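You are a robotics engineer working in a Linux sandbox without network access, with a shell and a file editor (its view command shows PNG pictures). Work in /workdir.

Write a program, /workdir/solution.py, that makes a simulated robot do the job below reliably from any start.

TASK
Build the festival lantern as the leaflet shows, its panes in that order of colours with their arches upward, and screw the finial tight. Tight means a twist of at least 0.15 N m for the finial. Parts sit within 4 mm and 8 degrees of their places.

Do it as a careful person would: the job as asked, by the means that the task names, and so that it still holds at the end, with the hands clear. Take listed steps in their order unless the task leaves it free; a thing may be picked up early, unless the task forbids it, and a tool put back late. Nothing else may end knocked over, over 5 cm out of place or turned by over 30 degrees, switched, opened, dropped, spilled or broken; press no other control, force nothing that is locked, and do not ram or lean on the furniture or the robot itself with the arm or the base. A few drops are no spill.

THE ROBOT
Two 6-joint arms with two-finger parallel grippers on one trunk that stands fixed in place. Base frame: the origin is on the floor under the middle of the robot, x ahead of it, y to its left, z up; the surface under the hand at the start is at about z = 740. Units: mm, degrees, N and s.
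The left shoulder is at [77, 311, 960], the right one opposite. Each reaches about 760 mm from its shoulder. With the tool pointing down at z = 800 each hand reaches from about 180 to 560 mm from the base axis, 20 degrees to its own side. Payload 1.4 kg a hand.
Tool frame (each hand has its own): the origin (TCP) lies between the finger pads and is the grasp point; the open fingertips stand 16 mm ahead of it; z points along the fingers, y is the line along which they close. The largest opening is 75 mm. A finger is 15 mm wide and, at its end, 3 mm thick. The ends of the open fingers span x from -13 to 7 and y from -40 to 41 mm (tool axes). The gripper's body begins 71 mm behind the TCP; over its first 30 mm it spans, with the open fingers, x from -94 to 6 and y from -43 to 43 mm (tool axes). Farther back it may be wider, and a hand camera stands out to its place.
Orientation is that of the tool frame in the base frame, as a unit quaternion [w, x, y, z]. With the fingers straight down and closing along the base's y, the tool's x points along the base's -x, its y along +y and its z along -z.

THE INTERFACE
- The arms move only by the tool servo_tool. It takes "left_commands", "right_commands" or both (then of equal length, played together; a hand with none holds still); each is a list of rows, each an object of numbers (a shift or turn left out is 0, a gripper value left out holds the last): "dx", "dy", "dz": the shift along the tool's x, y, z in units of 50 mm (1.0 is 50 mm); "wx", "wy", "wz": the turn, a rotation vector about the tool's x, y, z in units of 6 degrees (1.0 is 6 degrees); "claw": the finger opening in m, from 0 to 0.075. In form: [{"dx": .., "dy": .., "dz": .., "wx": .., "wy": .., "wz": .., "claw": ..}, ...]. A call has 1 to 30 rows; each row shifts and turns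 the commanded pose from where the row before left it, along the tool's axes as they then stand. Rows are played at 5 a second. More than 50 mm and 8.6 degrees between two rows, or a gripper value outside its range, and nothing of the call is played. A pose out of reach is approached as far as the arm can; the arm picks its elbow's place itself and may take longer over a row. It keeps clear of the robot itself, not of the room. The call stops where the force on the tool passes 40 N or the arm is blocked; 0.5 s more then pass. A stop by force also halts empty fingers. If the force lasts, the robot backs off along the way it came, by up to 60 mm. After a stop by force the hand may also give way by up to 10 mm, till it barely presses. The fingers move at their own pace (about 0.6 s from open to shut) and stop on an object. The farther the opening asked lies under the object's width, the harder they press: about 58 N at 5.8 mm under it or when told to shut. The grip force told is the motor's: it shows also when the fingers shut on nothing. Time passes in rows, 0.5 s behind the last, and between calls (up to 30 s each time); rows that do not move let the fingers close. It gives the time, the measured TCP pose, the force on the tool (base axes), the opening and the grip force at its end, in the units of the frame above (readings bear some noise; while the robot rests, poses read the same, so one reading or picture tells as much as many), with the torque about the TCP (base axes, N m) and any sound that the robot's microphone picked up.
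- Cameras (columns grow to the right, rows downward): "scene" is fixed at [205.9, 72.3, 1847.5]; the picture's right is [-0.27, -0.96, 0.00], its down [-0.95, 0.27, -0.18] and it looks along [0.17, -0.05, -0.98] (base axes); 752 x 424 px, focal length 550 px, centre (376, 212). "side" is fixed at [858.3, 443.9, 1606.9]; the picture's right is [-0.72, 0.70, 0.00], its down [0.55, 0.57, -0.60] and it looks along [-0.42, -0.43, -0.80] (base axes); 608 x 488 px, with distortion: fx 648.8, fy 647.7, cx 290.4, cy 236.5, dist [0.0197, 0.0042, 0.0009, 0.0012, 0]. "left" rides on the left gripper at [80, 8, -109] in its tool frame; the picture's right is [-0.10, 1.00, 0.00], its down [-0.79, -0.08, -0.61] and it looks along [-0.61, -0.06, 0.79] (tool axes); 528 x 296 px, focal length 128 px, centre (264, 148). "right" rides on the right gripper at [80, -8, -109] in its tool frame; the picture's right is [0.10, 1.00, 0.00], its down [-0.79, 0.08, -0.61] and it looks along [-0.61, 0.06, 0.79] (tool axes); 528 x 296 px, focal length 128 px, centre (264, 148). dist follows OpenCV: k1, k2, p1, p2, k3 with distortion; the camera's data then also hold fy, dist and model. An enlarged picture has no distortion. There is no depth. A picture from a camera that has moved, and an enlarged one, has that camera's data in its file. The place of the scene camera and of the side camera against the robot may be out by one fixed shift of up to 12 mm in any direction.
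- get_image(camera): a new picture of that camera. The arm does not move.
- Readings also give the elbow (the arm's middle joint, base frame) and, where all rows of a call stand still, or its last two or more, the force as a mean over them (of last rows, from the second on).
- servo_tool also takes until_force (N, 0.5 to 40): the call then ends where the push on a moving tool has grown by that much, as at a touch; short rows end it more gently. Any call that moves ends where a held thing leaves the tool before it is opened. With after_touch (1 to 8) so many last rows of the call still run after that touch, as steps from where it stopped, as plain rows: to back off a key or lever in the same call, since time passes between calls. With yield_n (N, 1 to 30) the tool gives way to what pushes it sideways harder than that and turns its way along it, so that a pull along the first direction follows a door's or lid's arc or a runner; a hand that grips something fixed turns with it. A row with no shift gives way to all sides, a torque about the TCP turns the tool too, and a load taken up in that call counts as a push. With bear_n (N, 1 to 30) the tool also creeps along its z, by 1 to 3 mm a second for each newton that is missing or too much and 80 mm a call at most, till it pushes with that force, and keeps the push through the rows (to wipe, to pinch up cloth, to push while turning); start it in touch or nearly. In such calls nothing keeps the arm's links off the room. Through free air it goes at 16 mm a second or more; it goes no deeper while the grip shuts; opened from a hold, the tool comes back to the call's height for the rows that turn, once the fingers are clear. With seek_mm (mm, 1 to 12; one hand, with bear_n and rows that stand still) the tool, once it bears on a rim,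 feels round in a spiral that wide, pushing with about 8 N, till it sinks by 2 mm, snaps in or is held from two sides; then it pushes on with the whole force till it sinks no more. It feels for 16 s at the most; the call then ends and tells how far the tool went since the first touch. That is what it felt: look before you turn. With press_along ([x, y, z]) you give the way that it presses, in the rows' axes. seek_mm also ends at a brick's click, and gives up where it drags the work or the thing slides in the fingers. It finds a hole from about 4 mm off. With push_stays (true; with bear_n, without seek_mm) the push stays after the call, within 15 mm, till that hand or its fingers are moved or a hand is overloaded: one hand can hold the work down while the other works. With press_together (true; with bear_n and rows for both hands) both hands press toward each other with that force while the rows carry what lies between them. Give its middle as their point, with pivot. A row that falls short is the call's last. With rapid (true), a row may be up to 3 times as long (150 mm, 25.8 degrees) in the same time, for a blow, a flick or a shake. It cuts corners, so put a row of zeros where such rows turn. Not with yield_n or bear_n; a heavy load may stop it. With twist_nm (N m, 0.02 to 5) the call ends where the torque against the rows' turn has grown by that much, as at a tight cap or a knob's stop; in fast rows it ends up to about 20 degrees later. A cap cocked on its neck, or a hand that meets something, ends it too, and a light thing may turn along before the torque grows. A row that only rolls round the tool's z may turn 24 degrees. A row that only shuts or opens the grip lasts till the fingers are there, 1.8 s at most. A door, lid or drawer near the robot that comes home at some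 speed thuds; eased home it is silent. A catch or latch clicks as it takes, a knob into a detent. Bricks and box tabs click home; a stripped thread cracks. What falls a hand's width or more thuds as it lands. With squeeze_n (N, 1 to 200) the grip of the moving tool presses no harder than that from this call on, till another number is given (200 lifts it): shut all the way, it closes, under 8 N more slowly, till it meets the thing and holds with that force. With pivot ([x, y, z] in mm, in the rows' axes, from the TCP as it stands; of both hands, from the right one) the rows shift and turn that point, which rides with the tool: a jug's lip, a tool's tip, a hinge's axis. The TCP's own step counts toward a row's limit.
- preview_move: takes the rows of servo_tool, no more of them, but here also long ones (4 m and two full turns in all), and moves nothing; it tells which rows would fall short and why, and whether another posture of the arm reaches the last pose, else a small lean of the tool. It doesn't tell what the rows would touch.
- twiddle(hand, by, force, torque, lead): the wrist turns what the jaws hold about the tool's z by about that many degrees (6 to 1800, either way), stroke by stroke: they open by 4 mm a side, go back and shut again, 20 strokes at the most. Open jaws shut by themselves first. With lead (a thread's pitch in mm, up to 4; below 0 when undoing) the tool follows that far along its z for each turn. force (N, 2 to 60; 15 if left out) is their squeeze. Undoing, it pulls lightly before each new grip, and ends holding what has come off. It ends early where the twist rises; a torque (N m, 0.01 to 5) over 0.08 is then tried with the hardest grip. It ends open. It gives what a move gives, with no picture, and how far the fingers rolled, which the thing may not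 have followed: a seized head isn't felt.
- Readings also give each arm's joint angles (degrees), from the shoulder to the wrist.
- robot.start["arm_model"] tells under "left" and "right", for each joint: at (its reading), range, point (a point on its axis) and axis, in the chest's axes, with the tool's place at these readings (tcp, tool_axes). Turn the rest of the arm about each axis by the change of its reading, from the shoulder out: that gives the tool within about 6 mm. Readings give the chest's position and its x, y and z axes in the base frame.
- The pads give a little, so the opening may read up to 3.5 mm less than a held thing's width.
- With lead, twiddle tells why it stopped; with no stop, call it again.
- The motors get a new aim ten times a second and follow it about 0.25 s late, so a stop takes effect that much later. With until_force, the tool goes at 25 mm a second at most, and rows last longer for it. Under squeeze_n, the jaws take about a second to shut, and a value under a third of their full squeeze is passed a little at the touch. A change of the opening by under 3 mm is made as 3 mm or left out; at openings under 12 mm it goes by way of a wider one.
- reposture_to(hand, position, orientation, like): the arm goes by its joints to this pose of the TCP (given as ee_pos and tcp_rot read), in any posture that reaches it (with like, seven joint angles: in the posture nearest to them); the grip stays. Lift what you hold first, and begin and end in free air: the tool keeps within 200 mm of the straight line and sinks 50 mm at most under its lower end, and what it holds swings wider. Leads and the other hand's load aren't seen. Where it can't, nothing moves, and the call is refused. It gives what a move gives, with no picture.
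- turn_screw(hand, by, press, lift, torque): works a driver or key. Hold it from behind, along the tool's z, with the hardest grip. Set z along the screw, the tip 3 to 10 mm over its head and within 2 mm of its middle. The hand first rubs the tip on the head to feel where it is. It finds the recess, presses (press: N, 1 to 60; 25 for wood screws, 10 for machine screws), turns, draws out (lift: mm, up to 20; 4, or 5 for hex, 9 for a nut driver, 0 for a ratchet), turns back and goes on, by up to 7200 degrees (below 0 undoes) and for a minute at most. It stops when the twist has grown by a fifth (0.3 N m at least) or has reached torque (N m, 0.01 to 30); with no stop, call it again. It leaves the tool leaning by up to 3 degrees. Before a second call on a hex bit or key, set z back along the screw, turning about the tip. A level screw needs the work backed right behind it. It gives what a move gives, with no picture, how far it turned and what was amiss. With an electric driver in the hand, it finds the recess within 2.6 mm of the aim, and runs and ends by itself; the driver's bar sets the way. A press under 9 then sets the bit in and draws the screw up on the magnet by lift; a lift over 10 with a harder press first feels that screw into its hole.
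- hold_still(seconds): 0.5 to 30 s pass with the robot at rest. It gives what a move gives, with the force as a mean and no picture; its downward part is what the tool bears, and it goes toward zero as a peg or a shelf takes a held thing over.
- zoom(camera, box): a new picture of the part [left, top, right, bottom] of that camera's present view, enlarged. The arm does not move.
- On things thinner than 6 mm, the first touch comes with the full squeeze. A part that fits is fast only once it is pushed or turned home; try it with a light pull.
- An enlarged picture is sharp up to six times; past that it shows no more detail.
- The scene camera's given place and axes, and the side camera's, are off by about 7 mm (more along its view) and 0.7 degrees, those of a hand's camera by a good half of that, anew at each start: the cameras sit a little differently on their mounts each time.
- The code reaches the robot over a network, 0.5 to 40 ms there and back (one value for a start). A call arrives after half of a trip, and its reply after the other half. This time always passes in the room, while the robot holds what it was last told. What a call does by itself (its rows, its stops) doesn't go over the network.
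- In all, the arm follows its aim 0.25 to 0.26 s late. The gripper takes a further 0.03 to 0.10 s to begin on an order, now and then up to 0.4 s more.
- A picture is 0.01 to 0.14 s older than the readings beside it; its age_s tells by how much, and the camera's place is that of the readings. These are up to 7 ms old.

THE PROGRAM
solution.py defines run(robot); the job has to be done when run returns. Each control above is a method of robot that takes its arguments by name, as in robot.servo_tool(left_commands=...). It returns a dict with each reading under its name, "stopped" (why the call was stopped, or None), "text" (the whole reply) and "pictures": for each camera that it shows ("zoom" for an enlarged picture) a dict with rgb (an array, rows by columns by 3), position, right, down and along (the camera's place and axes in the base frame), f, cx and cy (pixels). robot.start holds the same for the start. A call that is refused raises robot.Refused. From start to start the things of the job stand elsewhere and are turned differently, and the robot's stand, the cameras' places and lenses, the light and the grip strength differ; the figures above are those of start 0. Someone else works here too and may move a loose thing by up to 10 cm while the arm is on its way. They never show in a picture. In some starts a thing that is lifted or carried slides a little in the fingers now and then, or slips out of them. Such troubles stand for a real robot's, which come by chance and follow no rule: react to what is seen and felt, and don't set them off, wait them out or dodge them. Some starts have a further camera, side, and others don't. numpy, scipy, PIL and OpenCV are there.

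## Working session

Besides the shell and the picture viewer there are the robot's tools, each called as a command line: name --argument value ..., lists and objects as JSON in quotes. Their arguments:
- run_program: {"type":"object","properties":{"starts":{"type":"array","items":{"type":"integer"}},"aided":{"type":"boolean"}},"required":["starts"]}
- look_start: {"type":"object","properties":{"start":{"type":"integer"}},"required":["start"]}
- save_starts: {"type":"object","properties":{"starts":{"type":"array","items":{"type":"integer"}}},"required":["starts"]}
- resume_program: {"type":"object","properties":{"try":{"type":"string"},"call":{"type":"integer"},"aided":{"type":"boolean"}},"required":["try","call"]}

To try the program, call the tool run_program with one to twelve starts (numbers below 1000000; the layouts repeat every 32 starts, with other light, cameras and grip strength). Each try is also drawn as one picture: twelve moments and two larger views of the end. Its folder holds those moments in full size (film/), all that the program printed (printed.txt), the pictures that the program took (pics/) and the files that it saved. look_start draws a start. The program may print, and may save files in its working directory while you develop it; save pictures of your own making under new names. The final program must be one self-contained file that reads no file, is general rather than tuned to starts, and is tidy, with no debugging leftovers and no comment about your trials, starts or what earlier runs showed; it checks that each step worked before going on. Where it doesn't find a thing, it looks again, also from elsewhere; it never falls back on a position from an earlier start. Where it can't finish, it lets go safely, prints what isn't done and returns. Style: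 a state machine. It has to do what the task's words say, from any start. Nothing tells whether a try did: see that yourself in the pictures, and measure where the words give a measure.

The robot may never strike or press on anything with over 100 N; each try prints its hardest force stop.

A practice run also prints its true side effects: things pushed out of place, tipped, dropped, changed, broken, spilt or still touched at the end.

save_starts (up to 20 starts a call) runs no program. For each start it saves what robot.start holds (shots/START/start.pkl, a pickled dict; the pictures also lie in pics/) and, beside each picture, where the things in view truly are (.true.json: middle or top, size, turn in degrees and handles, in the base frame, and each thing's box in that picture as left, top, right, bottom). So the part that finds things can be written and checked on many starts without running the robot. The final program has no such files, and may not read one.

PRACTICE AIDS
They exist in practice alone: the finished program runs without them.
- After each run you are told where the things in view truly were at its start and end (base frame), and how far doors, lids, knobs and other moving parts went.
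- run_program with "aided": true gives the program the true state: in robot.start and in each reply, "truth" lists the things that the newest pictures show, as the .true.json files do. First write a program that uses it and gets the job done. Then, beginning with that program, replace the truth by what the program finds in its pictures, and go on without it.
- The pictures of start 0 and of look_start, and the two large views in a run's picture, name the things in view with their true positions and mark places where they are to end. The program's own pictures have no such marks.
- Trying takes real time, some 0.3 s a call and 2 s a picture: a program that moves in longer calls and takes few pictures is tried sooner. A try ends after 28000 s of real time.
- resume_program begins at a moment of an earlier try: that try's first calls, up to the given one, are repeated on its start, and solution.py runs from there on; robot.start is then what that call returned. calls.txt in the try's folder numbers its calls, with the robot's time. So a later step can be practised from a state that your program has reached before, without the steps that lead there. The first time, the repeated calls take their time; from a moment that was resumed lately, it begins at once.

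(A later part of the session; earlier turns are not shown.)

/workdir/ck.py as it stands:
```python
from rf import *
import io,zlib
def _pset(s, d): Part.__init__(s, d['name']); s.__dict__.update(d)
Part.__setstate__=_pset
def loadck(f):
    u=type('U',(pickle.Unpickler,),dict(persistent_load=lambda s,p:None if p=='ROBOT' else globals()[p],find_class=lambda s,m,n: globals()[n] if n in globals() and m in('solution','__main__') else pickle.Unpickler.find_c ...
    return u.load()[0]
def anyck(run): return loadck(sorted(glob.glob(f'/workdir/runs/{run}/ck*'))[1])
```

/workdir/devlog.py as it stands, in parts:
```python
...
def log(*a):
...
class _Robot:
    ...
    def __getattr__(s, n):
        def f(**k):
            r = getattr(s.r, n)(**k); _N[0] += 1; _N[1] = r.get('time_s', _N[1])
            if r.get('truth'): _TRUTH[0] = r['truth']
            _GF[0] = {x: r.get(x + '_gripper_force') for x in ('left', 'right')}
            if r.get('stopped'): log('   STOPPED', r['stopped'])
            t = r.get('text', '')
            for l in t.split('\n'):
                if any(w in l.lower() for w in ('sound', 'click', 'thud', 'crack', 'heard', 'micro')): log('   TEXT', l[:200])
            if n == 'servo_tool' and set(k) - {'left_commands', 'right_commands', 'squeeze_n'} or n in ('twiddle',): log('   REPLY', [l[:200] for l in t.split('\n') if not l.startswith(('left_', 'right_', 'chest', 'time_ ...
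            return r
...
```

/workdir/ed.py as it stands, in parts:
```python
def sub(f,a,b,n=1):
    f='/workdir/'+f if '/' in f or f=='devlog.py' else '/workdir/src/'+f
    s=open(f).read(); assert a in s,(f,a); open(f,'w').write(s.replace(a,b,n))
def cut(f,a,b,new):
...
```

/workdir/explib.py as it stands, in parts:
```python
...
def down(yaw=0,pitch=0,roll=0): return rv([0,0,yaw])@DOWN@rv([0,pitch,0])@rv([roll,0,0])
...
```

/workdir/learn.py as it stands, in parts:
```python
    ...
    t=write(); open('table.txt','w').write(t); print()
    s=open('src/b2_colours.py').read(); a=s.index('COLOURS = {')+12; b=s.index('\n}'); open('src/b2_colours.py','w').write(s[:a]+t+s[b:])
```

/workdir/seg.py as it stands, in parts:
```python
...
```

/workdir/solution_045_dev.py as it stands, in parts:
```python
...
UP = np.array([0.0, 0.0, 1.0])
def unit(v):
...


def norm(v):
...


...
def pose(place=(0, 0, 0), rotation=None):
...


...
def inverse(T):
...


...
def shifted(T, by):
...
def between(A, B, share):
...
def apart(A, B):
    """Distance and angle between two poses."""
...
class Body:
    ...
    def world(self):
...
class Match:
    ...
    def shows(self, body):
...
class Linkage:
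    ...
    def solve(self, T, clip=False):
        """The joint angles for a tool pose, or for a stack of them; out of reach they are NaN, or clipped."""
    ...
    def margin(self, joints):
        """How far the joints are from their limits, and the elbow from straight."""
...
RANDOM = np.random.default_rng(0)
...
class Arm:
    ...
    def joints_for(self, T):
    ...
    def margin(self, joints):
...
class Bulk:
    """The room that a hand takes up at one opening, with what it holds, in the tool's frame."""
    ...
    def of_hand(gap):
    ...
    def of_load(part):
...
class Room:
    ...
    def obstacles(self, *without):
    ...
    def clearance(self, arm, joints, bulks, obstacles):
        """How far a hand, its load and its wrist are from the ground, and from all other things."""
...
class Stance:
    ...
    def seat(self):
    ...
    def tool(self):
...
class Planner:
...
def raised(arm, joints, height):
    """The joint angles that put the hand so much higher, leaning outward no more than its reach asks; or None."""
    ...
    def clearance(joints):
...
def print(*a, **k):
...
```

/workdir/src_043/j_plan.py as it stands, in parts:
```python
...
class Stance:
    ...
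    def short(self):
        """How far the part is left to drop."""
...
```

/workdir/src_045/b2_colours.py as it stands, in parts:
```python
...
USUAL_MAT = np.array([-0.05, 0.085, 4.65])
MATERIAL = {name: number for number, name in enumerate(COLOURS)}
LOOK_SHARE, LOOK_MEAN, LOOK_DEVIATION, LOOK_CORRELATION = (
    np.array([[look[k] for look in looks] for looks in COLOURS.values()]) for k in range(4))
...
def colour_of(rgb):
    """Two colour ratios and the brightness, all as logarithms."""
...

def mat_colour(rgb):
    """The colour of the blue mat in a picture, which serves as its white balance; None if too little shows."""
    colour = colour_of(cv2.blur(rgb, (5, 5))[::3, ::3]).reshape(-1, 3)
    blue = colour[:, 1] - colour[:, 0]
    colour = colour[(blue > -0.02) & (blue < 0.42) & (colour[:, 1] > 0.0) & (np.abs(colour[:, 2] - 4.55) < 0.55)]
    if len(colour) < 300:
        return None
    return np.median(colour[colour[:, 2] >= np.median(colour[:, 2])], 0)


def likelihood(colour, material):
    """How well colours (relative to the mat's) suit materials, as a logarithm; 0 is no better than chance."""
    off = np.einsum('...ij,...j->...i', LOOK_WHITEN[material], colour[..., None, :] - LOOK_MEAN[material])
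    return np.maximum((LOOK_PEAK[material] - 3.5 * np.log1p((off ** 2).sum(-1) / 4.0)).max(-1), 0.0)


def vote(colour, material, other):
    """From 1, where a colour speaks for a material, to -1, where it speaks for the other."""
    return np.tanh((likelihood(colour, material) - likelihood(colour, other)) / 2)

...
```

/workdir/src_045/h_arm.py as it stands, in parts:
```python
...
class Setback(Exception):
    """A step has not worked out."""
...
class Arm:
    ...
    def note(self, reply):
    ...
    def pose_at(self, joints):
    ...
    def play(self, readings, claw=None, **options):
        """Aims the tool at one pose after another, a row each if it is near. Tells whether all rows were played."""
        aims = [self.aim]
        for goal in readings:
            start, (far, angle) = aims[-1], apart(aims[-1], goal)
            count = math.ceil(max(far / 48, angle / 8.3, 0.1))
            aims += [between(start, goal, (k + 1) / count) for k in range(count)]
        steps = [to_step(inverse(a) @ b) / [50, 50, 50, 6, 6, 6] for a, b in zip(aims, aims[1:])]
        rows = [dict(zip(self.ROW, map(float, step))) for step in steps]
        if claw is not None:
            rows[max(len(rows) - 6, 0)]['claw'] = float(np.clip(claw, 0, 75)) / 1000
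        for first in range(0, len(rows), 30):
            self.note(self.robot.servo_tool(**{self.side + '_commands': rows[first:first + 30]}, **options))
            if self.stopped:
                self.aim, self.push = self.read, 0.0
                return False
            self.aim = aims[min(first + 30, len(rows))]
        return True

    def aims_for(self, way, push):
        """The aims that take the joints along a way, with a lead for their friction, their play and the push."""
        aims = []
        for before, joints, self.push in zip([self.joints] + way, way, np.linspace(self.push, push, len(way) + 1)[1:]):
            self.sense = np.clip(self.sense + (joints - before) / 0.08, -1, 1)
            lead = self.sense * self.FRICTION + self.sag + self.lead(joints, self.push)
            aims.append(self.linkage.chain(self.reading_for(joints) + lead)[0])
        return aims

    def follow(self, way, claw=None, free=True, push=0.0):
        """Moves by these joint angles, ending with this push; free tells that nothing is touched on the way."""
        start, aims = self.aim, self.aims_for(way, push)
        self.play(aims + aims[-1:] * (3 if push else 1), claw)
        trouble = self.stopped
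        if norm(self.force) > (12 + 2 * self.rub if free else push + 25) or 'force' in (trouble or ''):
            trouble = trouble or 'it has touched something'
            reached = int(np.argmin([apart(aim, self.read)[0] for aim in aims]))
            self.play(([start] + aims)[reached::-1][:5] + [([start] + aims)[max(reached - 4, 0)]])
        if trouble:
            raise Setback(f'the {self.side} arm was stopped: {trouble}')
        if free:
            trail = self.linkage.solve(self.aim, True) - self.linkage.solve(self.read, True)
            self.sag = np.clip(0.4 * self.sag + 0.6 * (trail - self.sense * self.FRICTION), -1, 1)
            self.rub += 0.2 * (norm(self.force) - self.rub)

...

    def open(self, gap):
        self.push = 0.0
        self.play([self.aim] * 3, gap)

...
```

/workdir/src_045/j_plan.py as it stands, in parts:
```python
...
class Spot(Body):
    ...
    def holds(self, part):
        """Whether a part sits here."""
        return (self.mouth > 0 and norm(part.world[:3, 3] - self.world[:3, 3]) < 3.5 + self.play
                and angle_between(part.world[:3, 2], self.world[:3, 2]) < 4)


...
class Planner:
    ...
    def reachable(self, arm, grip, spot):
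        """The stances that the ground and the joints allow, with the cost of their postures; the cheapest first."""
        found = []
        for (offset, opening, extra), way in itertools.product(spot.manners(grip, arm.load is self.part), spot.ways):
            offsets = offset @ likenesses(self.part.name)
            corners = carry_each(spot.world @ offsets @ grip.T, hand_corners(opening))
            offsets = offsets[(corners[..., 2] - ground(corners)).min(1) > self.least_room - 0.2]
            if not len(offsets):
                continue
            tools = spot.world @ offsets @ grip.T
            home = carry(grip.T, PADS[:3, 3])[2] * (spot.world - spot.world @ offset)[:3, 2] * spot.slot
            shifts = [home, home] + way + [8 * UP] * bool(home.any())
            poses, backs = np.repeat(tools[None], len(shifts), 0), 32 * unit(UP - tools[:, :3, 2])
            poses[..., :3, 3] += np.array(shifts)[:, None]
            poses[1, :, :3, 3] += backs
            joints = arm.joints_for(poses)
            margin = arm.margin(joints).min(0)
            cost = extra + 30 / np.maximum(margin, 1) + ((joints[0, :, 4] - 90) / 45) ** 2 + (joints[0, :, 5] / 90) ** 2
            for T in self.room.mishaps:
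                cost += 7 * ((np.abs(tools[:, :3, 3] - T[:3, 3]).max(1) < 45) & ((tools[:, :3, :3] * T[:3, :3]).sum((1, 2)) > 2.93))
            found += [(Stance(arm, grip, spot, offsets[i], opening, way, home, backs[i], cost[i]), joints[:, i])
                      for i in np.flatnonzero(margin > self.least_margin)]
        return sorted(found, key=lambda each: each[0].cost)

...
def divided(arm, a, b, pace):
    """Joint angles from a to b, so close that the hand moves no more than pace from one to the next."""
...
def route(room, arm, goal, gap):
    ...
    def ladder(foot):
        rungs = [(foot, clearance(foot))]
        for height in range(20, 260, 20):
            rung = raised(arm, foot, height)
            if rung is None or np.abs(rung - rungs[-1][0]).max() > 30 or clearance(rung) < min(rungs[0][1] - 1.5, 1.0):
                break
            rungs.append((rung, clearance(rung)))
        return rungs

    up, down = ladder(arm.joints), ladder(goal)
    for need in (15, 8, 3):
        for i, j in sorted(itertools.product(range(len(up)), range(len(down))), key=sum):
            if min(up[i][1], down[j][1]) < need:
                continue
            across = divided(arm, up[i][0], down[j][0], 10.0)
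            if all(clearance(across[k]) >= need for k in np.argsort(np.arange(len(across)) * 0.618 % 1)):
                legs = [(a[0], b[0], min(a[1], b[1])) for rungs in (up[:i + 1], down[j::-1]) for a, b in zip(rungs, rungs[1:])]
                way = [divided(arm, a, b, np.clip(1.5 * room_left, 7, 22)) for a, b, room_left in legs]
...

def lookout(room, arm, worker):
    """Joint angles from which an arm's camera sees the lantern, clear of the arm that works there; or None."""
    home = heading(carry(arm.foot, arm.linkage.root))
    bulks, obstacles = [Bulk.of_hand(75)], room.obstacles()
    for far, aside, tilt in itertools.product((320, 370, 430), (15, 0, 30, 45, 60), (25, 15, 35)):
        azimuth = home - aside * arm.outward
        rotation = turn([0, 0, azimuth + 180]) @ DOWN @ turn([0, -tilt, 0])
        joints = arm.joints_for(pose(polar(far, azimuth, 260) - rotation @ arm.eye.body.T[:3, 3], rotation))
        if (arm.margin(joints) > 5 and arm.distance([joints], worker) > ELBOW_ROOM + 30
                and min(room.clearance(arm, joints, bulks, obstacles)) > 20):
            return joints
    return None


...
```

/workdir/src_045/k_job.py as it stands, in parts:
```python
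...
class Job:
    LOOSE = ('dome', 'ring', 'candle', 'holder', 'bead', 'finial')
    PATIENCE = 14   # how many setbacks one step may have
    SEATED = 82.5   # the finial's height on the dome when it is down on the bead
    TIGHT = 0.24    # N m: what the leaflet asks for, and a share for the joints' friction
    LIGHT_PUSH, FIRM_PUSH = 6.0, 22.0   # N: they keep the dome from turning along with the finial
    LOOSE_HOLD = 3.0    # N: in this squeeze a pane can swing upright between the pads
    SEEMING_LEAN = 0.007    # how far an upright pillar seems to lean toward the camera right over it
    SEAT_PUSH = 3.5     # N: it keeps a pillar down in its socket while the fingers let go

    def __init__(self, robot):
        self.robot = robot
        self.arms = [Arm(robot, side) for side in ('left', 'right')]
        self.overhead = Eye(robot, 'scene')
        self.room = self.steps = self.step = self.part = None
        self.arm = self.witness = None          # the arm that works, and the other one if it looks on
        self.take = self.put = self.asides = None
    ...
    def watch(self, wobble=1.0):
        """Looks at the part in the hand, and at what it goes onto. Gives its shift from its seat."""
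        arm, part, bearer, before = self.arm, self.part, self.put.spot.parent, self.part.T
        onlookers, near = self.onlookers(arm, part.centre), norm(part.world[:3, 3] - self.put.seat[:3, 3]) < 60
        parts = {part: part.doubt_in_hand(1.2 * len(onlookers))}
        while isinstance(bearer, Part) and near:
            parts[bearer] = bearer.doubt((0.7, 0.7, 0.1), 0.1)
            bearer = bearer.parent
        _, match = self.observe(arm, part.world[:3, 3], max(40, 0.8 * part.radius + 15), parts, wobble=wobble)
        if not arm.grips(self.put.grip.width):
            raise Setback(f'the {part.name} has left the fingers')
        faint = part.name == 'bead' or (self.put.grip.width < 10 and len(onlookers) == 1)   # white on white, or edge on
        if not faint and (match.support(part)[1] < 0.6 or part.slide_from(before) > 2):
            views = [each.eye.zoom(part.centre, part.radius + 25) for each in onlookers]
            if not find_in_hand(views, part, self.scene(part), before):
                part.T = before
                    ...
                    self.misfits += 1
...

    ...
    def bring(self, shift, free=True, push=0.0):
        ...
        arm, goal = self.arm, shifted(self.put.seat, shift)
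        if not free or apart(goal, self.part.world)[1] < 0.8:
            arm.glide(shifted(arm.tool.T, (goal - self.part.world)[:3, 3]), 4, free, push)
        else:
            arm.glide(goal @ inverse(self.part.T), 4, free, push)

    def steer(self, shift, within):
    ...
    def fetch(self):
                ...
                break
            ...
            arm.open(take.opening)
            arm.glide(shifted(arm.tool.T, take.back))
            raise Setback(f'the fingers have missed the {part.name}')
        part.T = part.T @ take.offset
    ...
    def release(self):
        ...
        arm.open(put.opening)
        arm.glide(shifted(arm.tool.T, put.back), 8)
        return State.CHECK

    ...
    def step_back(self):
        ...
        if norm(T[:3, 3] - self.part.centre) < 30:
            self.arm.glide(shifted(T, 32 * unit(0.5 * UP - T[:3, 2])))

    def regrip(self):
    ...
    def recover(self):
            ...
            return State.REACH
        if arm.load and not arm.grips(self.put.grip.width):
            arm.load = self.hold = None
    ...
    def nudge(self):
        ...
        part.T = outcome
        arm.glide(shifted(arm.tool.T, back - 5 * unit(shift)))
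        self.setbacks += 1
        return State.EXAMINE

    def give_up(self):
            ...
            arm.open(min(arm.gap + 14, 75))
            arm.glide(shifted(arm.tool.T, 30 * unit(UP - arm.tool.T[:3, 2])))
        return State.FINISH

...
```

```bash
cd /workdir && export OMP_NUM_THREADS=1 OPENBLAS_NUM_THREADS=1 && cat dev.py | head -30; python3 seg.py 045_start100 1380 1415 'ROOF|obs' | cut -c1-200 | tail -32; cat > /tmp/a.py <<'E'
import sys; sys.path.insert(0,'/workdir')
from ck import *
np.set_printoptions(precision=1,suppress=True,linewidth=200)
for f in ('runs/045_start100/ck1409_recover.pkl','runs/045_start101/ck1298_recover.pkl'):
    j=loadck('/workdir/'+f); a=j.arm; room=j.room; ob=room.obstacles()
    bulks=[Bulk.of_hand(round(a.gap))]+([Bulk.of_load(a.load)] if a.load else [])
    print(f,a.side,a.joints,a.margin(a.joints),a.tool.T[:3,3],room.clearance(a,a.joints,bulks,ob), 'limits',a.linkage.limits.T)
    g=a.joints_for(shifted(j.put.tool,j.put.way[-1])); print('goal',g,a.margin(g),room.clearance(a,g,bulks,ob),j.put.seat[:3,3])
    for q in (a.joints,g):
        for h in range(20,140,20):
            r=raised(a,q,h); print('  ',h,r,None if r is None else (round(float(a.margin(r)),1),np.round(room.clearance(a,r,bulks,ob),1)))
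E
python3 /tmp/a.py
```

```text
import os, pickle, json, glob, sys, time
_src=''.join(open(f).read() for f in sorted(glob.glob('/workdir/src/*.py')))
open('/tmp/core.py','w').write(_src)
exec(compile(_src,'/tmp/core.py','exec'))
np.set_printoptions(precision=2, suppress=True, linewidth=200)
ORIGIN={0:(465,-30),1:(465,20),2:(465,-80),3:(565,70),4:(465,-30),5:(465,20),6:(515,20),7:(515,-80),8:(465,-80),9:(415,-30),10:(465,-30),11:(515,20)}
def origin(n): return np.array([*ORIGIN[n%32],749.])
def q2R(q): return Rotation.from_quat([q[1],q[2],q[3],q[0]]).as_matrix()
def loadpic(f):
    c=json.load(open(f[:-4]+'.json')); c['rgb']=cv2.imread(f)[:,:,::-1].copy(); return c
def cam_pose(c):
    u,_,v=np.linalg.svd(np.array([c['right'],c['down'],c['along']],float).T); return pose(c['position'],u@v)
def overlay(view,scene,scale=2,match=None,spacing=3,only=None):
    im=cv2.resize(view.rgb[:,:,::-1],None,fx=scale,fy=scale,interpolation=cv2.INTER_CUBIC)
    eye=view.camera.world[:3,3]
    for b in only or scene:
        if not b.solids: continue
        loc,d=view.outline(b,spacing); P=carry(b.world,loc); px=view.project(P); i=np.flatnonzero(view.inside(px))
        if not len(i): continue
        al=unit(view.project(P[i]+.01*d[i]@b.world[:3,:3].T)-px[i]); n=al[:,::-1]*[1,-1]
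        dep,_,_=view.cast(scene,np.r_[px[i]-.004*n,px[i]+.004*n]); ok=np.abs(dep.reshape(2,-1).min(0)-np.linalg.norm(P[i]-eye,axis=1))<1.2
        for p in px[i][ok]:
            q=np.round((p+.5)*scale-.5).astype(int); im[q[1]:q[1]+1,q[0]:q[0]+1]=(0,255,0)
    if match:
        for e in match.edges:
            if e.view is view:
                for p,w,m in zip(e.found,e.weight,e.misses()):
                    if w>.3 and abs(m)>1.5: cv2.circle(im,tuple(np.round((p+.5)*scale-.5).astype(int)),1,(0,0,255),-1)
    return im
def sheet(ims,nc,out):
1413 STATE carry finial sb9 rt3851
1413 SETBACK carry no free way for the right arm
1413 STATE recover finial sb10 rt3851
1413 STATE plan finial sb10 rt3851
1413 take r at [-175 -57 13] tilt10 w25.5 c5.2 q[42 26 125 24 96 44] | put r at [1 1 202] tilt84 w25.5 c43.1 q[11 48 90 27 6 106]
1413 STATE carry finial sb10 rt3857
1413 SETBACK carry no free way for the right arm
1413 STATE recover finial sb11 rt3857
1413 STATE plan finial sb11 rt3857
1413 take r at [-175 -57 13] tilt10 w25.5 c5.2 q[42 26 125 24 96 44] | put r at [1 1 202] tilt84 w25.5 c43.1 q[11 48 90 27 6 106]
1413 STATE carry finial sb11 rt3863
1413 SETBACK carry no free way for the right arm
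1413 STATE recover finial sb12 rt3863
1413 STATE plan finial sb12 rt3863
1413 take r at [-175 -57 13] tilt10 w25.5 c5.2 q[42 26 125 24 96 44] | put r at [1 1 202] tilt84 w25.5 c43.1 q[11 48 90 27 6 106]
1413 STATE carry finial sb12 rt3868
1413 SETBACK carry no free way for the right arm
1413 STATE recover finial sb13 rt3868
1413 STATE plan finial sb13 rt3868
1413 take r at [-175 -57 13] tilt10 w25.5 c5.2 q[42 26 125 24 96 44] | put r at [1 1 202] tilt84 w25.5 c43.1 q[11 48 90 27 6 106]
1413 STATE carry finial sb13 rt3874
1413 SETBACK carry no free way for the right arm
1413 STATE recover finial sb14 rt3874
1413 STATE plan finial sb14 rt3874
1413 take r at [-175 -57 13] tilt10 w25.5 c5.2 q[42 26 125 24 96 44] | put r at [1 1 202] tilt84 w25.5 c43.1 q[11 48 90 27 6 106]
1413 STATE carry finial sb14 rt3881
1413 SETBACK carry no free way for the right arm
1413 STATE give_up finial sb15 rt3881
1414 STOPPED stopped in row 4 (right hand): the force on the tool changed by as much as was asked; the commanded pose now lies on the row's line, as far along as the tool got
1414 REPLY ["right joints allow a turn about the tool's z of: [240, 0]", 'stops so far: 1, the hardest at 41 N', "stopped in row 4 (right hand): the force on the tool changed 
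1414 play r n29 {'until_force': 6} tcp [-13.5 3.8 213.1] err [-8 -.24 267.5] 2.2 F [.20 2.5 -1.3] gap 24.5 g37.2
1415 play r n3 claw 38.5 tcp [-14 3.1 212.7] err [-.49 -.60 -.41] 1.8 F [-.10 1.1 -.10] gap 38.5 g0
runs/045_start100/ck1409_recover.pkl right [  55.6   40.8   96.7   15.5  170.5 -115. ] 3.1882855565046384 [-10.9   5.6 231.5] (25.0, np.float64(17.346813421642082)) limits [[-148.  -88.    2.  -88.    2. -118.]
 [ 173.  118.  175.   88.  178.  118.]]
goal [ 11.5  45.4  88.7  30.8   5.8 105.8] 2.412480916239578 (25.0, np.float64(14.988775489704233)) [  1.3   0.6 202.2]
   20 None None
   40 None None
   60 None None
   80 None None
   100 None None
   120 None None
   20 [ 11.5  43.4  87.3  34.4   5.8 105.7] (2.4, array([25., 25.]))
   40 None None
   60 None None
   80 None None
   100 None None
   120 None None
runs/045_start101/ck1298_recover.pkl left [ 34.9  52.1  54.7  56.4  86.7 -55.6] 7.72654019290395 [ 29.   -0.1 130.5] (np.float64(23.716479615721163), np.float64(2.0715762915285696)) limits [[-148.  -88.    2.  -88.    2. -118.]
 [ 173.  118.  175.   88.  178.  118.]]
goal [ 34.8  50.8  60.5  47.2  90.5 -57.4] 9.669296296483317 (np.float64(18.41029978622369), np.float64(0.731467177768593)) [57.6  0.6 16.1]
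   20 [ 34.8  52.   50.3  60.8  86.7 -55.6] (6.3, array([25.,  2.]))
   40 [ 34.8  49.3  51.1  60.7  86.8 -55.6] (6.5, array([25., -0.]))
   60 [ 34.9  46.8  51.3  60.9  86.9 -55.6] (6.6, array([25. , -1.7]))
   80 [ 34.9  44.7  51.1  61.4  87.  -55.6] (6.5, array([25. ,  2.6]))
   100 [ 34.9  42.9  50.3  62.   87.1 -55.6] (6.3, array([25. , 19.2]))
   120 [ 35.   41.3  49.   62.9  87.2 -55.6] (5.8, array([25., 25.]))
   20 [ 34.7  50.2  57.   51.2  90.5 -57.4] (8.5, array([25. ,  0.6]))
   40 [ 34.7  50.   52.8  55.6  90.5 -57.4] (7.1, array([25. ,  2.2]))
   60 [ 34.7  50.4  47.5  60.5  90.5 -57.4] (5.3, array([25. ,  5.7]))
   80 [ 34.8  48.1  47.6  60.7  90.7 -57.4] (5.4, array([25. , 12.5]))
   100 [ 34.8  46.2  47.1  61.1  90.8 -57.4] (5.2, array([25. , 22.2]))
   120 [ 34.9  41.4  52.2  56.8  91.1 -57.4] (6.9, array([25., 25.]))
```

```bash
cd /workdir && export OMP_NUM_THREADS=1 OPENBLAS_NUM_THREADS=1 && cat > /tmp/e.py <<'E'
import sys; sys.path.insert(0,'/workdir')
from ed import *
# a, b, c
sub('h_arm.py','''            if self.stopped:
                self.aim, self.push = self.read, 0.0
                return False
''','''            if self.stopped:
                self.resume()
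                return False
''')
sub('h_arm.py','''    def aims_for(self, way, push):
''','''    def resume(self):
        """Takes up the aim anew after a stop, once the hand has come to rest."""
        stopped = self.stopped
        self.note(self.robot.servo_tool(**{self.side + '_commands': [dict.fromkeys(self.ROW, 0.0)] * 3}))
        self.aim, self.push, self.stopped = self.read, 0.0, stopped

    def aims_for(self, way, push):
''')
sub('h_arm.py','''            self.sense = np.clip(self.sense + (joints - before) / 0.08, -1, 1)
''','''            self.sense = np.clip(self.sense + (joints - before) / 0.08, -1, 1)
            self.sag = self.sag * math.exp(-np.abs(joints - before).max() / 60)
''')
cut('h_arm.py','''        if free:
            trail =''','''    def open(self, gap)''','''        if free and apart(self.aim, self.read)[0] > 9:  # farther than a free hand trails: the robot has moved the aim
            self.aim, self.sag = pose(self.read[:3, 3], self.aim[:3, :3]), np.zeros(6)
        elif free:
            trail = self.linkage.solve(self.aim, True) - self.linkage.solve(self.read, True)
            sag = 0.4 * self.sag + 0.6 * (trail - self.sense * self.FRICTION)
            self.sag = sag / max(1.0, np.abs(sag).max() / 3)
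            self.rub += 0.2 * (norm(self.force) - self.rub)

    def line(self, end, pace):
        """Joint angles along the straight line to a pose, as far as the arm reaches; and by how much it falls short."""
        far, angle = apart(self.tool.T, end)
        length = max(far, 4.5 * angle, 0.01)
        count = math.ceil(length / pace)
        way = self.joints_for(np.array([between(self.tool.T, end, (k + 1) / count) for k in range(count)]))
        way = way[np.minimum.accumulate(self.margin(way)) >= min(0, self.margin(self.joints) - 2)]
        return list(way), length * (1 - len(way) / count)

    def glide(self, T, pace=8.0, free=True, push=0.0, slack=5.0):
        """Moves straight to a pose. At the edge of the arm's reach it may fall short by the slack."""
        way, shortfall = self.line(T, pace)
        if shortfall > slack:
            raise Setback(f'the {self.side} arm cannot reach there')
        self.follow(way or [self.joints], free=free, push=push)

    def withdraw(self, shift):
        """Takes the open hand away by a shift, or by as much of it as the arm can."""
        self.glide(shifted(self.tool.T, shift), slack=np.inf)

    def grips(self, width, excess=1.2):
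        """Whether the fingers are shut on something of this width, or wider by an excess."""
        return max(0.8, width - 4.5) < self.gap < width + excess

''')
sub('k_job.py','''        if not free or apart(goal, self.part.world)[1] < 0.8:
            arm.glide(shifted(arm.tool.T, (goal - self.part.world)[:3, 3]), 4, free, push)
        else:
            arm.glide(goal @ inverse(self.part.T), 4, free, push)
''','''        turned = goal @ inverse(self.part.T)
        if not free or apart(goal, self.part.world)[1] < 0.8 or arm.line(turned, 4)[1]:
            turned = shifted(arm.tool.T, (goal - self.part.world)[:3, 3])
        arm.glide(turned, 4, free, push)
''')
sub('k_job.py','''            arm.glide(shifted(arm.tool.T, take.back))
''','''            arm.withdraw(take.back)
''')
sub('k_job.py','''        arm.glide(shifted(arm.tool.T, put.back), 8)
''','''        arm.withdraw(put.back)
''')
sub('k_job.py','''            self.arm.glide(shifted(T, 32 * unit(0.5 * UP - T[:3, 2])))
''','''            self.arm.withdraw(32 * unit(0.5 * UP - T[:3, 2]))
''')
sub('k_job.py','''        arm.glide(shifted(arm.tool.T, back - 5 * unit(shift)))
''','''        arm.withdraw(back - 5 * unit(shift))
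''')
sub('k_job.py','''            arm.glide(shifted(arm.tool.T, 30 * unit(UP - arm.tool.T[:3, 2])))
''','''            arm.withdraw(30 * unit(UP - arm.tool.T[:3, 2]))
''')
sub('k_job.py','SEAT_PUSH = 3.5 ','SEAT_PUSH = 2.0 ')
sub('k_job.py','''        if not arm.grips(self.put.grip.width):
            raise Setback(f'the {part.name} has left the fingers')''','''        if not arm.grips(self.put.grip.width, np.inf):
            raise Setback(f'the {part.name} has left the fingers')''')
sub('k_job.py','''        if arm.load and not arm.grips(self.put.grip.width):''','''        if arm.load and not arm.grips(self.put.grip.width, np.inf):''')
# d
sub('j_plan.py','''            cost = extra + 30 / np.maximum(margin, 1) + ((joints[0, :, 4] - 90) / 45) ** 2 + (joints[0, :, 5] / 90) ** 2
''','''            bend = np.abs(joints[0, :, 4] - 90)     # at 90 degrees two of the wrist's axes fall in line
            cost = extra + 30 / np.maximum(margin, 1) + (bend / 45) ** 2 + (bend / 45) ** 8 / 1.5 + (joints[0, :, 5] / 90) ** 2
''')
sub('j_plan.py','''self.world[:3, 2]) < 4)''','''self.world[:3, 2]) < (6 if self.slot else 4))''')
# e
cut('j_plan.py','''    up, down = ladder(arm.joints), ladder(goal)''','''def lookout(''','''    def grope(rungs):
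        """Carries a ladder on by small steps, each to where there is most room."""
        def merit(rung):
            return rung[1] + 0.3 * arm.pose_at(rung[0])[2, 3] + min(arm.margin(rung[0]), 8)

        for _ in range(24):
            last, room_left = rungs[-1]
            steps = last + RANDOM.normal(0, [0.4, 0.5, 0.8, 1.0, 1.0, 1.0], (24, 6)) * np.clip(room_left / 6, 0.8, 2.5)
            steps = [(joints, clearance(joints)) for joints in steps[arm.margin(steps) > min(3, arm.margin(last))]]
            rungs.append(max(steps + rungs[-1:], key=merit))
        return rungs

    def crossing(up, down, need):
        for i, j in sorted(itertools.product(range(len(up)), range(len(down))), key=sum):
            across = divided(arm, up[i][0], down[j][0], 10.0) if min(up[i][1], down[j][1]) >= need else None
            if across is not None and all(clearance(across[k]) >= need for k in np.argsort(np.arange(len(across)) * 0.618 % 1)):
                legs = [(a[0], b[0], min(a[1], b[1])) for rungs in (up[:i + 1], down[j::-1]) for a, b in zip(rungs, rungs[1:])]
                way = [divided(arm, a, b, np.clip(1.5 * room_left, 7, 22)) for a, b, room_left in legs]
                way.insert(i, [up[i][0]] + divided(arm, up[i][0], down[j][0], 1.5 * need + 5) + [down[j][0]])
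                return sum(way, [])
        return None

    ladders = ladder(arm.joints), ladder(goal)
    for need, groping in (15, False), (8, False), (3, False), (12, True), (3, False):
        way = crossing(*(map(grope, ladders) if groping else ladders), need)
        if way:
            return way
    room.mishaps.append(arm.pose_at(goal))
    raise Setback(f'no free way for the {arm.side} arm')


''')
# f
cut('b2_colours.py','def mat_colour','def likelihood','''def mat_colour(rgb):
    """The colour of the blue mat in a picture, which serves as its white balance; None if too little shows.

    Whatever the light, the mat is known by how its hue differs from the table's.
    """
    def counts(hues):
        return cv2.boxFilter(np.histogram2d(*hues.T, [bins, bins])[0], -1, (3, 3), normalize=False)

    colour, bins = colour_of(cv2.blur(rgb, (5, 5))[::3, ::3]).reshape(-1, 3), np.linspace(-0.4, 0.4, 41)
    colour = colour[np.abs(colour[:, 2] - USUAL_MAT[2]) < 0.8]
    mat, table = counts(colour[:, :2]), counts(colour[:, :2] - LOOK_MEAN[MATERIAL['table'], 1, :2])
    peak = np.unravel_index((mat * table).argmax(), mat.shape)
    if min(mat[peak], table[peak]) < 150:
        return None
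    colour = colour[np.abs(colour[:, :2] - bins[list(peak)] - 0.01).max(1) < 0.07]
    return np.median(colour[colour[:, 2] >= np.median(colour[:, 2])], 0)


''')
sub('devlog.py',"""            if r.get('stopped'): log('   STOPPED', r['stopped'])
            t = r.get('text', '')
""","""            if r.get('stopped'): log('   STOPPED', r['stopped'])
            t = r.get('text', '')
            if 'out of reach' in t: log('   OUTOFREACH', [l[:200] for l in t.split('\\n') if 'out of reach' in l])
""")
E
python3 /tmp/e.py && grep -n "\.line(" src/*.py x*.py | head; cat > t_bal.py <<'E'
from dev import *
np.set_printoptions(precision=3,suppress=True,linewidth=200)
def old(rgb):
    colour = colour_of(cv2.blur(rgb, (5, 5))[::3, ::3]).reshape(-1, 3)
    blue = colour[:, 1] - colour[:, 0]
    colour = colour[(blue > -0.02) & (blue < 0.42) & (colour[:, 1] > 0.0) & (np.abs(colour[:, 2] - 4.55) < 0.55)]
    if len(colour) < 300: return None
    return np.median(colour[colour[:, 2] >= np.median(colour[:, 2])], 0)
for run in sorted(glob.glob('runs/045_start*')+glob.glob('runs/043_start*')):
    for cam in ('scene','left','right'):
        fs=sorted(glob.glob(f'{run}/pics/*_{cam}.png')); fs=fs[:6]+fs[6::12]
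        if not fs: continue
        ims=[cv2.imread(f)[:,:,::-1].copy() for f in fs]; s=f'{run[5:]:13s}{cam:6s}{len(fs):3d}'
        for fn in (old,mat_colour):
            r=[fn(i) for i in ims]; ok=np.array([x for x in r if x is not None])
            s+=f' | none {len(r)-len(ok)} first {"ok" if r[0] is not None else "--"} '+(f'{np.median(ok,0)} dev {np.abs(ok-np.median(ok,0))[:,:2].max():.2f}' if len(ok) else '')
        print(s)
E
python3 t_bal.py | cut -c1-170
```

```text
src/h_arm.py:246:        way, shortfall = self.line(T, pace)
src/k_job.py:239:        if not free or apart(goal, self.part.world)[1] < 0.8 or arm.line(turned, 4)[1]:
043_start64  scene   8 | none 0 first ok [0.    0.056 4.659] dev 0.00 | none 0 first ok [0.    0.056 4.659] dev 0.00
043_start64  left   25 | none 0 first ok [-0.019  0.058  4.644] dev 0.01 | none 0 first ok [-0.019  0.058  4.635] dev 0.01
043_start64  right  20 | none 0 first ok [-0.041  0.067  4.663] dev 0.01 | none 0 first ok [-0.041  0.067  4.663] dev 0.01
043_start65  scene   7 | none 0 first ok [-0.017  0.065  4.736] dev 0.01 | none 0 first ok [-0.016  0.065  4.736] dev 0.01
043_start65  left   15 | none 0 first ok [-0.07   0.061  4.754] dev 0.01 | none 0 first ok [-0.07   0.061  4.754] dev 0.01
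043_start65  right  13 | none 0 first ok [-0.053  0.068  4.605] dev 0.00 | none 0 first ok [-0.053  0.068  4.605] dev 0.00
043_start66  scene   7 | none 0 first ok [-0.058  0.061  4.533] dev 0.00 | none 0 first ok [-0.058  0.061  4.533] dev 0.00
043_start66  left   12 | none 0 first ok [-0.044  0.063  4.516] dev 0.01 | none 0 first ok [-0.044  0.063  4.516] dev 0.01
043_start66  right  20 | none 0 first ok [-0.031  0.046  4.533] dev 0.01 | none 0 first ok [-0.031  0.046  4.533] dev 0.11
043_start67  scene   7 | none 0 first ok [-0.05   0.1    4.615] dev 0.00 | none 0 first ok [-0.051  0.1    4.615] dev 0.00
043_start67  left   41 | none 0 first ok [-0.011  0.053  4.511] dev 0.01 | none 0 first ok [-0.011  0.053  4.511] dev 0.01
043_start67  right   9 | none 0 first ok [-0.061  0.077  4.431] dev 0.00 | none 0 first ok [-0.061  0.077  4.443] dev 0.00
043_start68  scene   6 | none 0 first ok [-0.1    0.124  4.6  ] dev 0.00 | none 0 first ok [-0.1    0.124  4.595] dev 0.00
043_start68  left   23 | none 2 first ok [-0.073  0.104  4.615] dev 0.01 | none 2 first ok [-0.073  0.105  4.615] dev 0.01
043_start68  right  21 | none 0 first ok [-0.01   0.057  4.522] dev 0.01 | none 0 first ok [-0.01   0.057  4.522] dev 0.01
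043_start69  scene   6 | none 0 first ok [-0.087  0.095  4.7  ] dev 0.00 | none 0 first ok [-0.087  0.096  4.7  ] dev 0.00
043_start69  left   13 | none 0 first ok [-0.028  0.068  4.635] dev 0.01 | none 0 first ok [-0.028  0.068  4.625] dev 0.01
043_start69  right  14 | none 0 first ok [-0.044  0.06   4.705] dev 0.01 | none 0 first ok [-0.044  0.06   4.714] dev 0.01
043_start70  scene   3 | none 0 first ok [-0.012  0.091  4.454] dev 0.00 | none 0 first ok [-0.012  0.091  4.454] dev 0.00
043_start70  left   15 | none 0 first ok [-0.061  0.091  4.554] dev 0.01 | none 0 first ok [-0.061  0.091  4.554] dev 0.01
043_start70  right   9 | none 0 first ok [-0.067  0.098  4.575] dev 0.01 | none 0 first ok [-0.067  0.098  4.585] dev 0.01
043_start71  scene   6 | none 0 first ok [-0.062  0.087  4.505] dev 0.00 | none 0 first ok [-0.062  0.088  4.5  ] dev 0.00
043_start71  left   19 | none 1 first ok [-0.075  0.104  4.489] dev 0.01 | none 1 first ok [-0.076  0.104  4.489] dev 0.01
043_start71  right  30 | none 0 first ok [-0.033  0.08   4.538] dev 0.04 | none 2 first ok [-0.033  0.081  4.527] dev 0.10
043_start72  scene   7 | none 0 first ok [-0.01   0.037  4.644] dev 0.00 | none 0 first ok [-0.009  0.037  4.644] dev 0.00
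043_start72  left   12 | none 0 first ok [-0.07   0.09   4.564] dev 0.01 | none 0 first ok [-0.07   0.089  4.554] dev 0.01
043_start72  right  16 | none 1 first ok [0.034 0.028 4.489] dev 0.01 | none 0 first ok [0.043 0.02  4.483] dev 0.01
043_start73  scene   5 | none 0 first ok [-0.04   0.053  4.625] dev 0.00 | none 0 first ok [-0.041  0.053  4.625] dev 0.00
043_start73  left   17 | none 0 first ok [-0.036  0.053  4.522] dev 0.01 | none 0 first ok [-0.036  0.053  4.522] dev 0.01
043_start73  right  13 | none 0 first ok [-0.043  0.044  4.477] dev 0.01 | none 0 first ok [-0.037  0.044  4.477] dev 0.01
043_start74  scene   5 | none 0 first ok [-0.075  0.107  4.605] dev 0.00 | none 0 first ok [-0.076  0.107  4.605] dev 0.00
043_start74  left   18 | none 0 first ok [-0.101  0.115  4.57 ] dev 0.01 | none 0 first ok [-0.102  0.116  4.564] dev 0.01
043_start74  right  23 | none 0 first ok [-0.043  0.074  4.615] dev 0.04 | none 0 first ok [-0.043  0.074  4.615] dev 0.04
043_start75  scene   5 | none 0 first ok [-0.067  0.124  4.533] dev 0.00 | none 0 first ok [-0.068  0.124  4.533] dev 0.00
043_start75  left   14 | none 0 first ok [-0.067  0.084  4.401] dev 0.01 | none 0 first ok [-0.068  0.085  4.394] dev 0.01
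043_start75  right   9 | none 0 first ok [-0.037  0.061  4.522] dev 0.00 | none 0 first ok [-0.037  0.061  4.522] dev 0.00
045_start100 scene   6 | none 0 first ok [-0.01   0.069  4.61 ] dev 0.00 | none 0 first ok [-0.01   0.069  4.61 ] dev 0.00
045_start100 left   26 | none 0 first ok [-0.05   0.091  4.6  ] dev 0.01 | none 0 first ok [-0.05   0.091  4.59 ] dev 0.01
045_start100 right  17 | none 0 first ok [-0.084  0.13   4.625] dev 0.01 | none 0 first ok [-0.085  0.13   4.635] dev 0.01
045_start101 scene   3 | none 0 first ok [-0.042  0.063  4.522] dev 0.00 | none 0 first ok [-0.043  0.064  4.522] dev 0.00
045_start101 left   30 | none 0 first ok [-0.069  0.127  4.505] dev 0.01 | none 0 first ok [-0.069  0.128  4.5  ] dev 0.01
045_start101 right  10 | none 0 first ok [-0.065  0.1    4.659] dev 0.01 | none 0 first ok [-0.066  0.101  4.663] dev 0.01
045_start102 scene   3 | none 0 first ok [-0.029  0.047  4.682] dev 0.00 | none 0 first ok [-0.029  0.046  4.673] dev 0.00
045_start102 left   35 | none 0 first ok [-0.154  0.112  4.673] dev 0.01 | none 0 first ok [-0.156  0.112  4.673] dev 0.01
045_start102 right  13 | none 1 first ok [-0.077  0.098  4.505] dev 0.01 | none 1 first ok [-0.077  0.098  4.505] dev 0.01
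045_start103 scene   5 | none 0 first ok [-0.116  0.104  4.625] dev 0.00 | none 0 first ok [-0.117  0.104  4.625] dev 0.00
045_start103 left   19 | none 0 first ok [-0.011  0.048  4.585] dev 0.01 | none 0 first ok [-0.011  0.047  4.585] dev 0.01
045_start103 right  29 | none 1 first ok [-0.035  0.058  4.59 ] dev 0.03 | none 4 first ok [-0.036  0.058  4.543] dev 0.11
045_start104 scene   7 | none 7 first --  | none 0 first ok [ 0.082 -0.02   4.654] dev 0.00
045_start104 left   20 | none 0 first ok [-0.033  0.072  4.654] dev 0.01 | none 0 first ok [-0.033  0.072  4.649] dev 0.01
045_start104 right  14 | none 0 first ok [-0.02   0.047  4.63 ] dev 0.01 | none 0 first ok [-0.02   0.047  4.63 ] dev 0.01
045_start105 scene   3 | none 0 first ok [-0.022  0.065  4.554] dev 0.00 | none 0 first ok [-0.022  0.065  4.549] dev 0.00
045_start105 left   17 | none 0 first ok [-0.035  0.062  4.489] dev 0.01 | none 0 first ok [-0.035  0.062  4.477] dev 0.01
045_start105 right  25 | none 0 first ok [-0.048  0.072  4.59 ] dev 0.05 | none 1 first ok [-0.048  0.072  4.595] dev 0.04
045_start106 scene   3 | none 0 first ok [-0.032  0.087  4.564] dev 0.00 | none 0 first ok [-0.032  0.087  4.554] dev 0.00
045_start106 left   18 | none 0 first ok [-0.048  0.056  4.511] dev 0.01 | none 0 first ok [-0.048  0.056  4.505] dev 0.01
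045_start106 right  23 | none 1 first ok [-0.043  0.075  4.585] dev 0.02 | none 1 first ok [-0.043  0.075  4.585] dev 0.10
045_start107 scene   7 | none 0 first ok [-0.072  0.08   4.635] dev 0.00 | none 0 first ok [-0.072  0.08   4.635] dev 0.00
045_start107 left   25 | none 0 first ok [-0.02   0.047  4.454] dev 0.01 | none 0 first ok [-0.02   0.047  4.443] dev 0.01
045_start107 right  11 | none 0 first ok [-0.035  0.035  4.431] dev 0.01 | none 0 first ok [-0.033  0.035  4.431] dev 0.01
045_start96  scene   6 | none 0 first ok [-0.061  0.092  4.687] dev 0.00 | none 0 first ok [-0.061  0.092  4.687] dev 0.00
045_start96  left   16 | none 0 first ok [-0.084  0.113  4.58 ] dev 0.02 | none 1 first ok [-0.086  0.113  4.585] dev 0.02
045_start96  right  22 | none 0 first ok [-0.128  0.11   4.649] dev 0.05 | none 0 first ok [-0.129  0.111  4.644] dev 0.01
045_start97  scene   3 | none 0 first ok [0.    0.044 4.533] dev 0.01 | none 0 first ok [0.    0.044 4.522] dev 0.01
045_start97  left   24 | none 0 first ok [0.    0.023 4.489] dev 0.01 | none 0 first ok [0.    0.022 4.489] dev 0.01
045_start97  right  21 | none 0 first ok [-0.061  0.069  4.615] dev 0.04 | none 1 first ok [-0.061  0.069  4.61 ] dev 0.03
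045_start98  scene   3 | none 0 first ok [-0.032  0.072  4.564] dev 0.00 | none 0 first ok [-0.033  0.073  4.554] dev 0.00
045_start98  left   16 | none 0 first ok [-0.04   0.071  4.625] dev 0.01 | none 0 first ok [-0.04   0.07   4.625] dev 0.01
045_start98  right  21 | none 0 first ok [-0.053  0.062  4.673] dev 0.01 | none 0 first ok [-0.052  0.062  4.673] dev 0.01
045_start99  scene   5 | none 0 first ok [-0.009  0.058  4.691] dev 0.00 | none 0 first ok [-0.009  0.056  4.682] dev 0.00
045_start99  left   18 | none 0 first ok [-0.043  0.08   4.58 ] dev 0.01 | none 0 first ok [-0.043  0.081  4.575] dev 0.01
045_start99  right  12 | none 1 first ok [-0.038  0.067  4.635] dev 0.01 | none 1 first ok [-0.038  0.066  4.635] dev 0.01
```

```bash
cd /workdir && export OMP_NUM_THREADS=1 OPENBLAS_NUM_THREADS=1 && cat t_bel2.py; grep -h "DOUBTFUL" runs/045_start*/log.txt | cut -c1-260; grep -n "FIND find_near" runs/045_start103/log.txt runs/045_start104/log.txt | grep pillar | cut -c1-200
```

```text
from dev import *
def one(run):
    O=pickle.load(open(f'runs/{run}/obs.pkl','rb')); pres=[]; absent=[]
    for k in range(8,len(O),6):
        try: vs,scene,parts=rebuild(run,O,k)
        except Exception as e: continue
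        pil=[p for p in parts if p.name=='pillar']
        base=[b for b in scene if b.name=='base'][0]
        spots=[base.T@pose(polar(SOCKET_RADIUS,a,FLOOR_Z)) for a in range(30,360,60)]
        for T in spots:
            ps=[p for p in pil if norm((p.world-T)[:3,3])<3]
            if not ps and any(norm((p.world-T)[:2,3])<25 for p in pil): continue
            p=ps[0] if ps else Part('pillar',T)
            others=[b for b in scene if b is not p]; good,area=evidence(vs[:1],p,others,40); sc=vs[0].f/norm(p.centre-vs[0].camera.world[:3,3])
            if area>max(700,120/sc**2): (pres if ps else absent).append((good/area,O[k]['n']))
    q=lambda a,ps:np.percentile([x[0] for x in a],ps).round(2) if a else None
    return f'{run} present {len(pres)} {q(pres,[0,2,10,50])} absent {len(absent)} {q(absent,[50,75,90,100])} low {[(round(a,2),n) for a,n in sorted(pres)[:4]]}'
if __name__=='__main__':
    from multiprocessing import Pool
    print('\n'.join(Pool(2).map(one,sys.argv[1:])))
[ 674  754.2]   DOUBTFUL ['blue [-25. 272.   0.] ax[0. 0.] | est-true [ 40. -41.  16.] tilt 61']
[ 913  922.2]   DOUBTFUL ['pillar [57.27 32.78 16.11] ax[-0.11 -0.03] | est-true [-0.83 -0.25  0.11] tilt 0']
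[ 868  940.1]   DOUBTFUL ['pillar [57.12 32.9  16.08] ax[-0.15  0.04] | est-true [-0.03 -0.06  0.08] tilt 0']
[ 871  946.0]   DOUBTFUL ['bead [ 53.18 245.11   5.98] ax[37.03 -7.05]']
[1060  996.1]   DOUBTFUL ['pillar [-56.18 -27.98  15.95] ax[-0.14  0.  ] | est-true [-102.31   59.02   50.95] tilt 108', 'pillar [ 4.69 68.84 16.12] ax[-0.21 -0.07] | est-true [-56.5   29.78   0.12] tilt 0', 'pillar [-53.63  38.04  15.99] ax[-0.14 -0.04] | est
[1064 1001.0]   DOUBTFUL ['pillar [  1.11 -61.91  15.94] ax[-0.13  0.01] | est-true [-45.02  25.1   50.94] tilt 108', 'candle [ 3.    5.45 24.39] ax[-0.16  0.04] | est-true [474.93 689.47 780.39] tilt 90']
[1068 1006.0]   DOUBTFUL ['pillar [ 61.3  -28.38  16.11] ax[-0.21 -0.  ] | est-true [  0.11 -67.38   0.11] tilt 0']
[ 390  440.9]   DOUBTFUL ['pillar [ 56.92 -33.36  15.98] ax[-0.02  0.02] | est-true [  0.9  -17.34  -4.02] tilt 22', 'pillar [ -0.44 -66.35  15.95] ax[-0.04 -0.02] | est-true [ 57.53 -32.37  -0.05] tilt 0', 'pillar [56.97 32.42 16.03] ax[-0.06 -0.05] | est-tru
[ 439  526.1]   DOUBTFUL ['pillar [58.21 33.58 23.04] ax[-11.75 -19.15] | est-true [22.34  9.87 30.8 ] tilt 110']
[ 577  716.5]   DOUBTFUL ['pillar [-52.95 -11.95  15.98] ax[-0.02 -0.04] | est-true [-83.97 -46.99  30.98] tilt 113']
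[ 650  841.2]   DOUBTFUL ['pillar [ 40.88 -40.62  60.19] ax[-17.44  50.75] | est-true [-16.25  -9.67  12.62] tilt 99']
[ 544  558.0]   DOUBTFUL ['pillar [ 61.87 -35.61  16.03] ax[-0.16  0.  ] | est-true [ -0.28 -65.61   0.03] tilt 0', 'pillar [  5.29 -69.33  15.96] ax[-0.05 -0.03] | est-true [ 24.24 -43.36  36.96] tilt 90', 'pillar [-52.46 -36.57  15.9 ] ax[-0.14  0.07] | est-
[ 548  562.5]   DOUBTFUL ['pillar [ 4.16 63.02 16.01] ax[-0.15 -0.02] | est-true [-57.99  33.     0.01] tilt 0']
[ 568  599.5]   DOUBTFUL ['bead [-199.18 -336.57    3.77] ax[17.45 17.36]']
[ 574  608.9]   DOUBTFUL ['pillar [-52.39  29.62  15.94] ax[-0.05 -0.04] | est-true [  7.56 -48.42  48.94] tilt 73']
[ 695  802.9]   DOUBTFUL ['ring [ -48.23 -249.37    1.91] ax[ 0.06 -0.02] | est-true [ 19.78 -29.37   1.91] tilt 0']
runs/045_start103/log.txt:886:[ 921  934.0]   FIND find_near True pillar [58.89 43.12 16.01] ax[-1.  -6.5] | est-true [-0.04  4.11 -0.34] tilt 0 z0.99 perched True moved 4.4 3s
runs/045_start103/log.txt:907:[ 937  977.4]   FIND find_near False pillar [58.79 41.79 15.99] ax[-0.69 -6.04] | est-true [ 0.16  3.2  -0.31] tilt 0 z0.99 perched True moved 0.0 2s
runs/045_start103/log.txt:919:[ 959 1007.3]   FIND find_near False pillar [53.7  26.43 22.18] ax[49.01 29.64] | est-true [ 41.03  20.84 -45.44] tilt 0 z0.03 perched True moved 0.0 2s
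runs/045_start103/log.txt:928:[ 975 1036.0]   FIND find_near True pillar [ 56.57  32.05 118.14] ax[5.51 0.13] | est-true [ 3.67 -0.83 -3.62] tilt 0 z-1.00 perched True moved 4.4 2s
runs/045_start103/log.txt:971:[1011 1087.7]   FIND find_near True pillar [-128.93 -391.28    7.94] ax[-0.42 57.29] | est-true [-0.32 -0.28  1.12] tilt 90 z0.00 perched False moved 2.1 1s
runs/045_start104/log.txt:825:[ 874  949.9]   FIND find_near True pillar [57.37 32.71 15.81] ax[-0.1  0.1] | est-true [ 0.28 -0.2  -0.19] tilt 0 z1.00 perched False moved 0.4 2s
```

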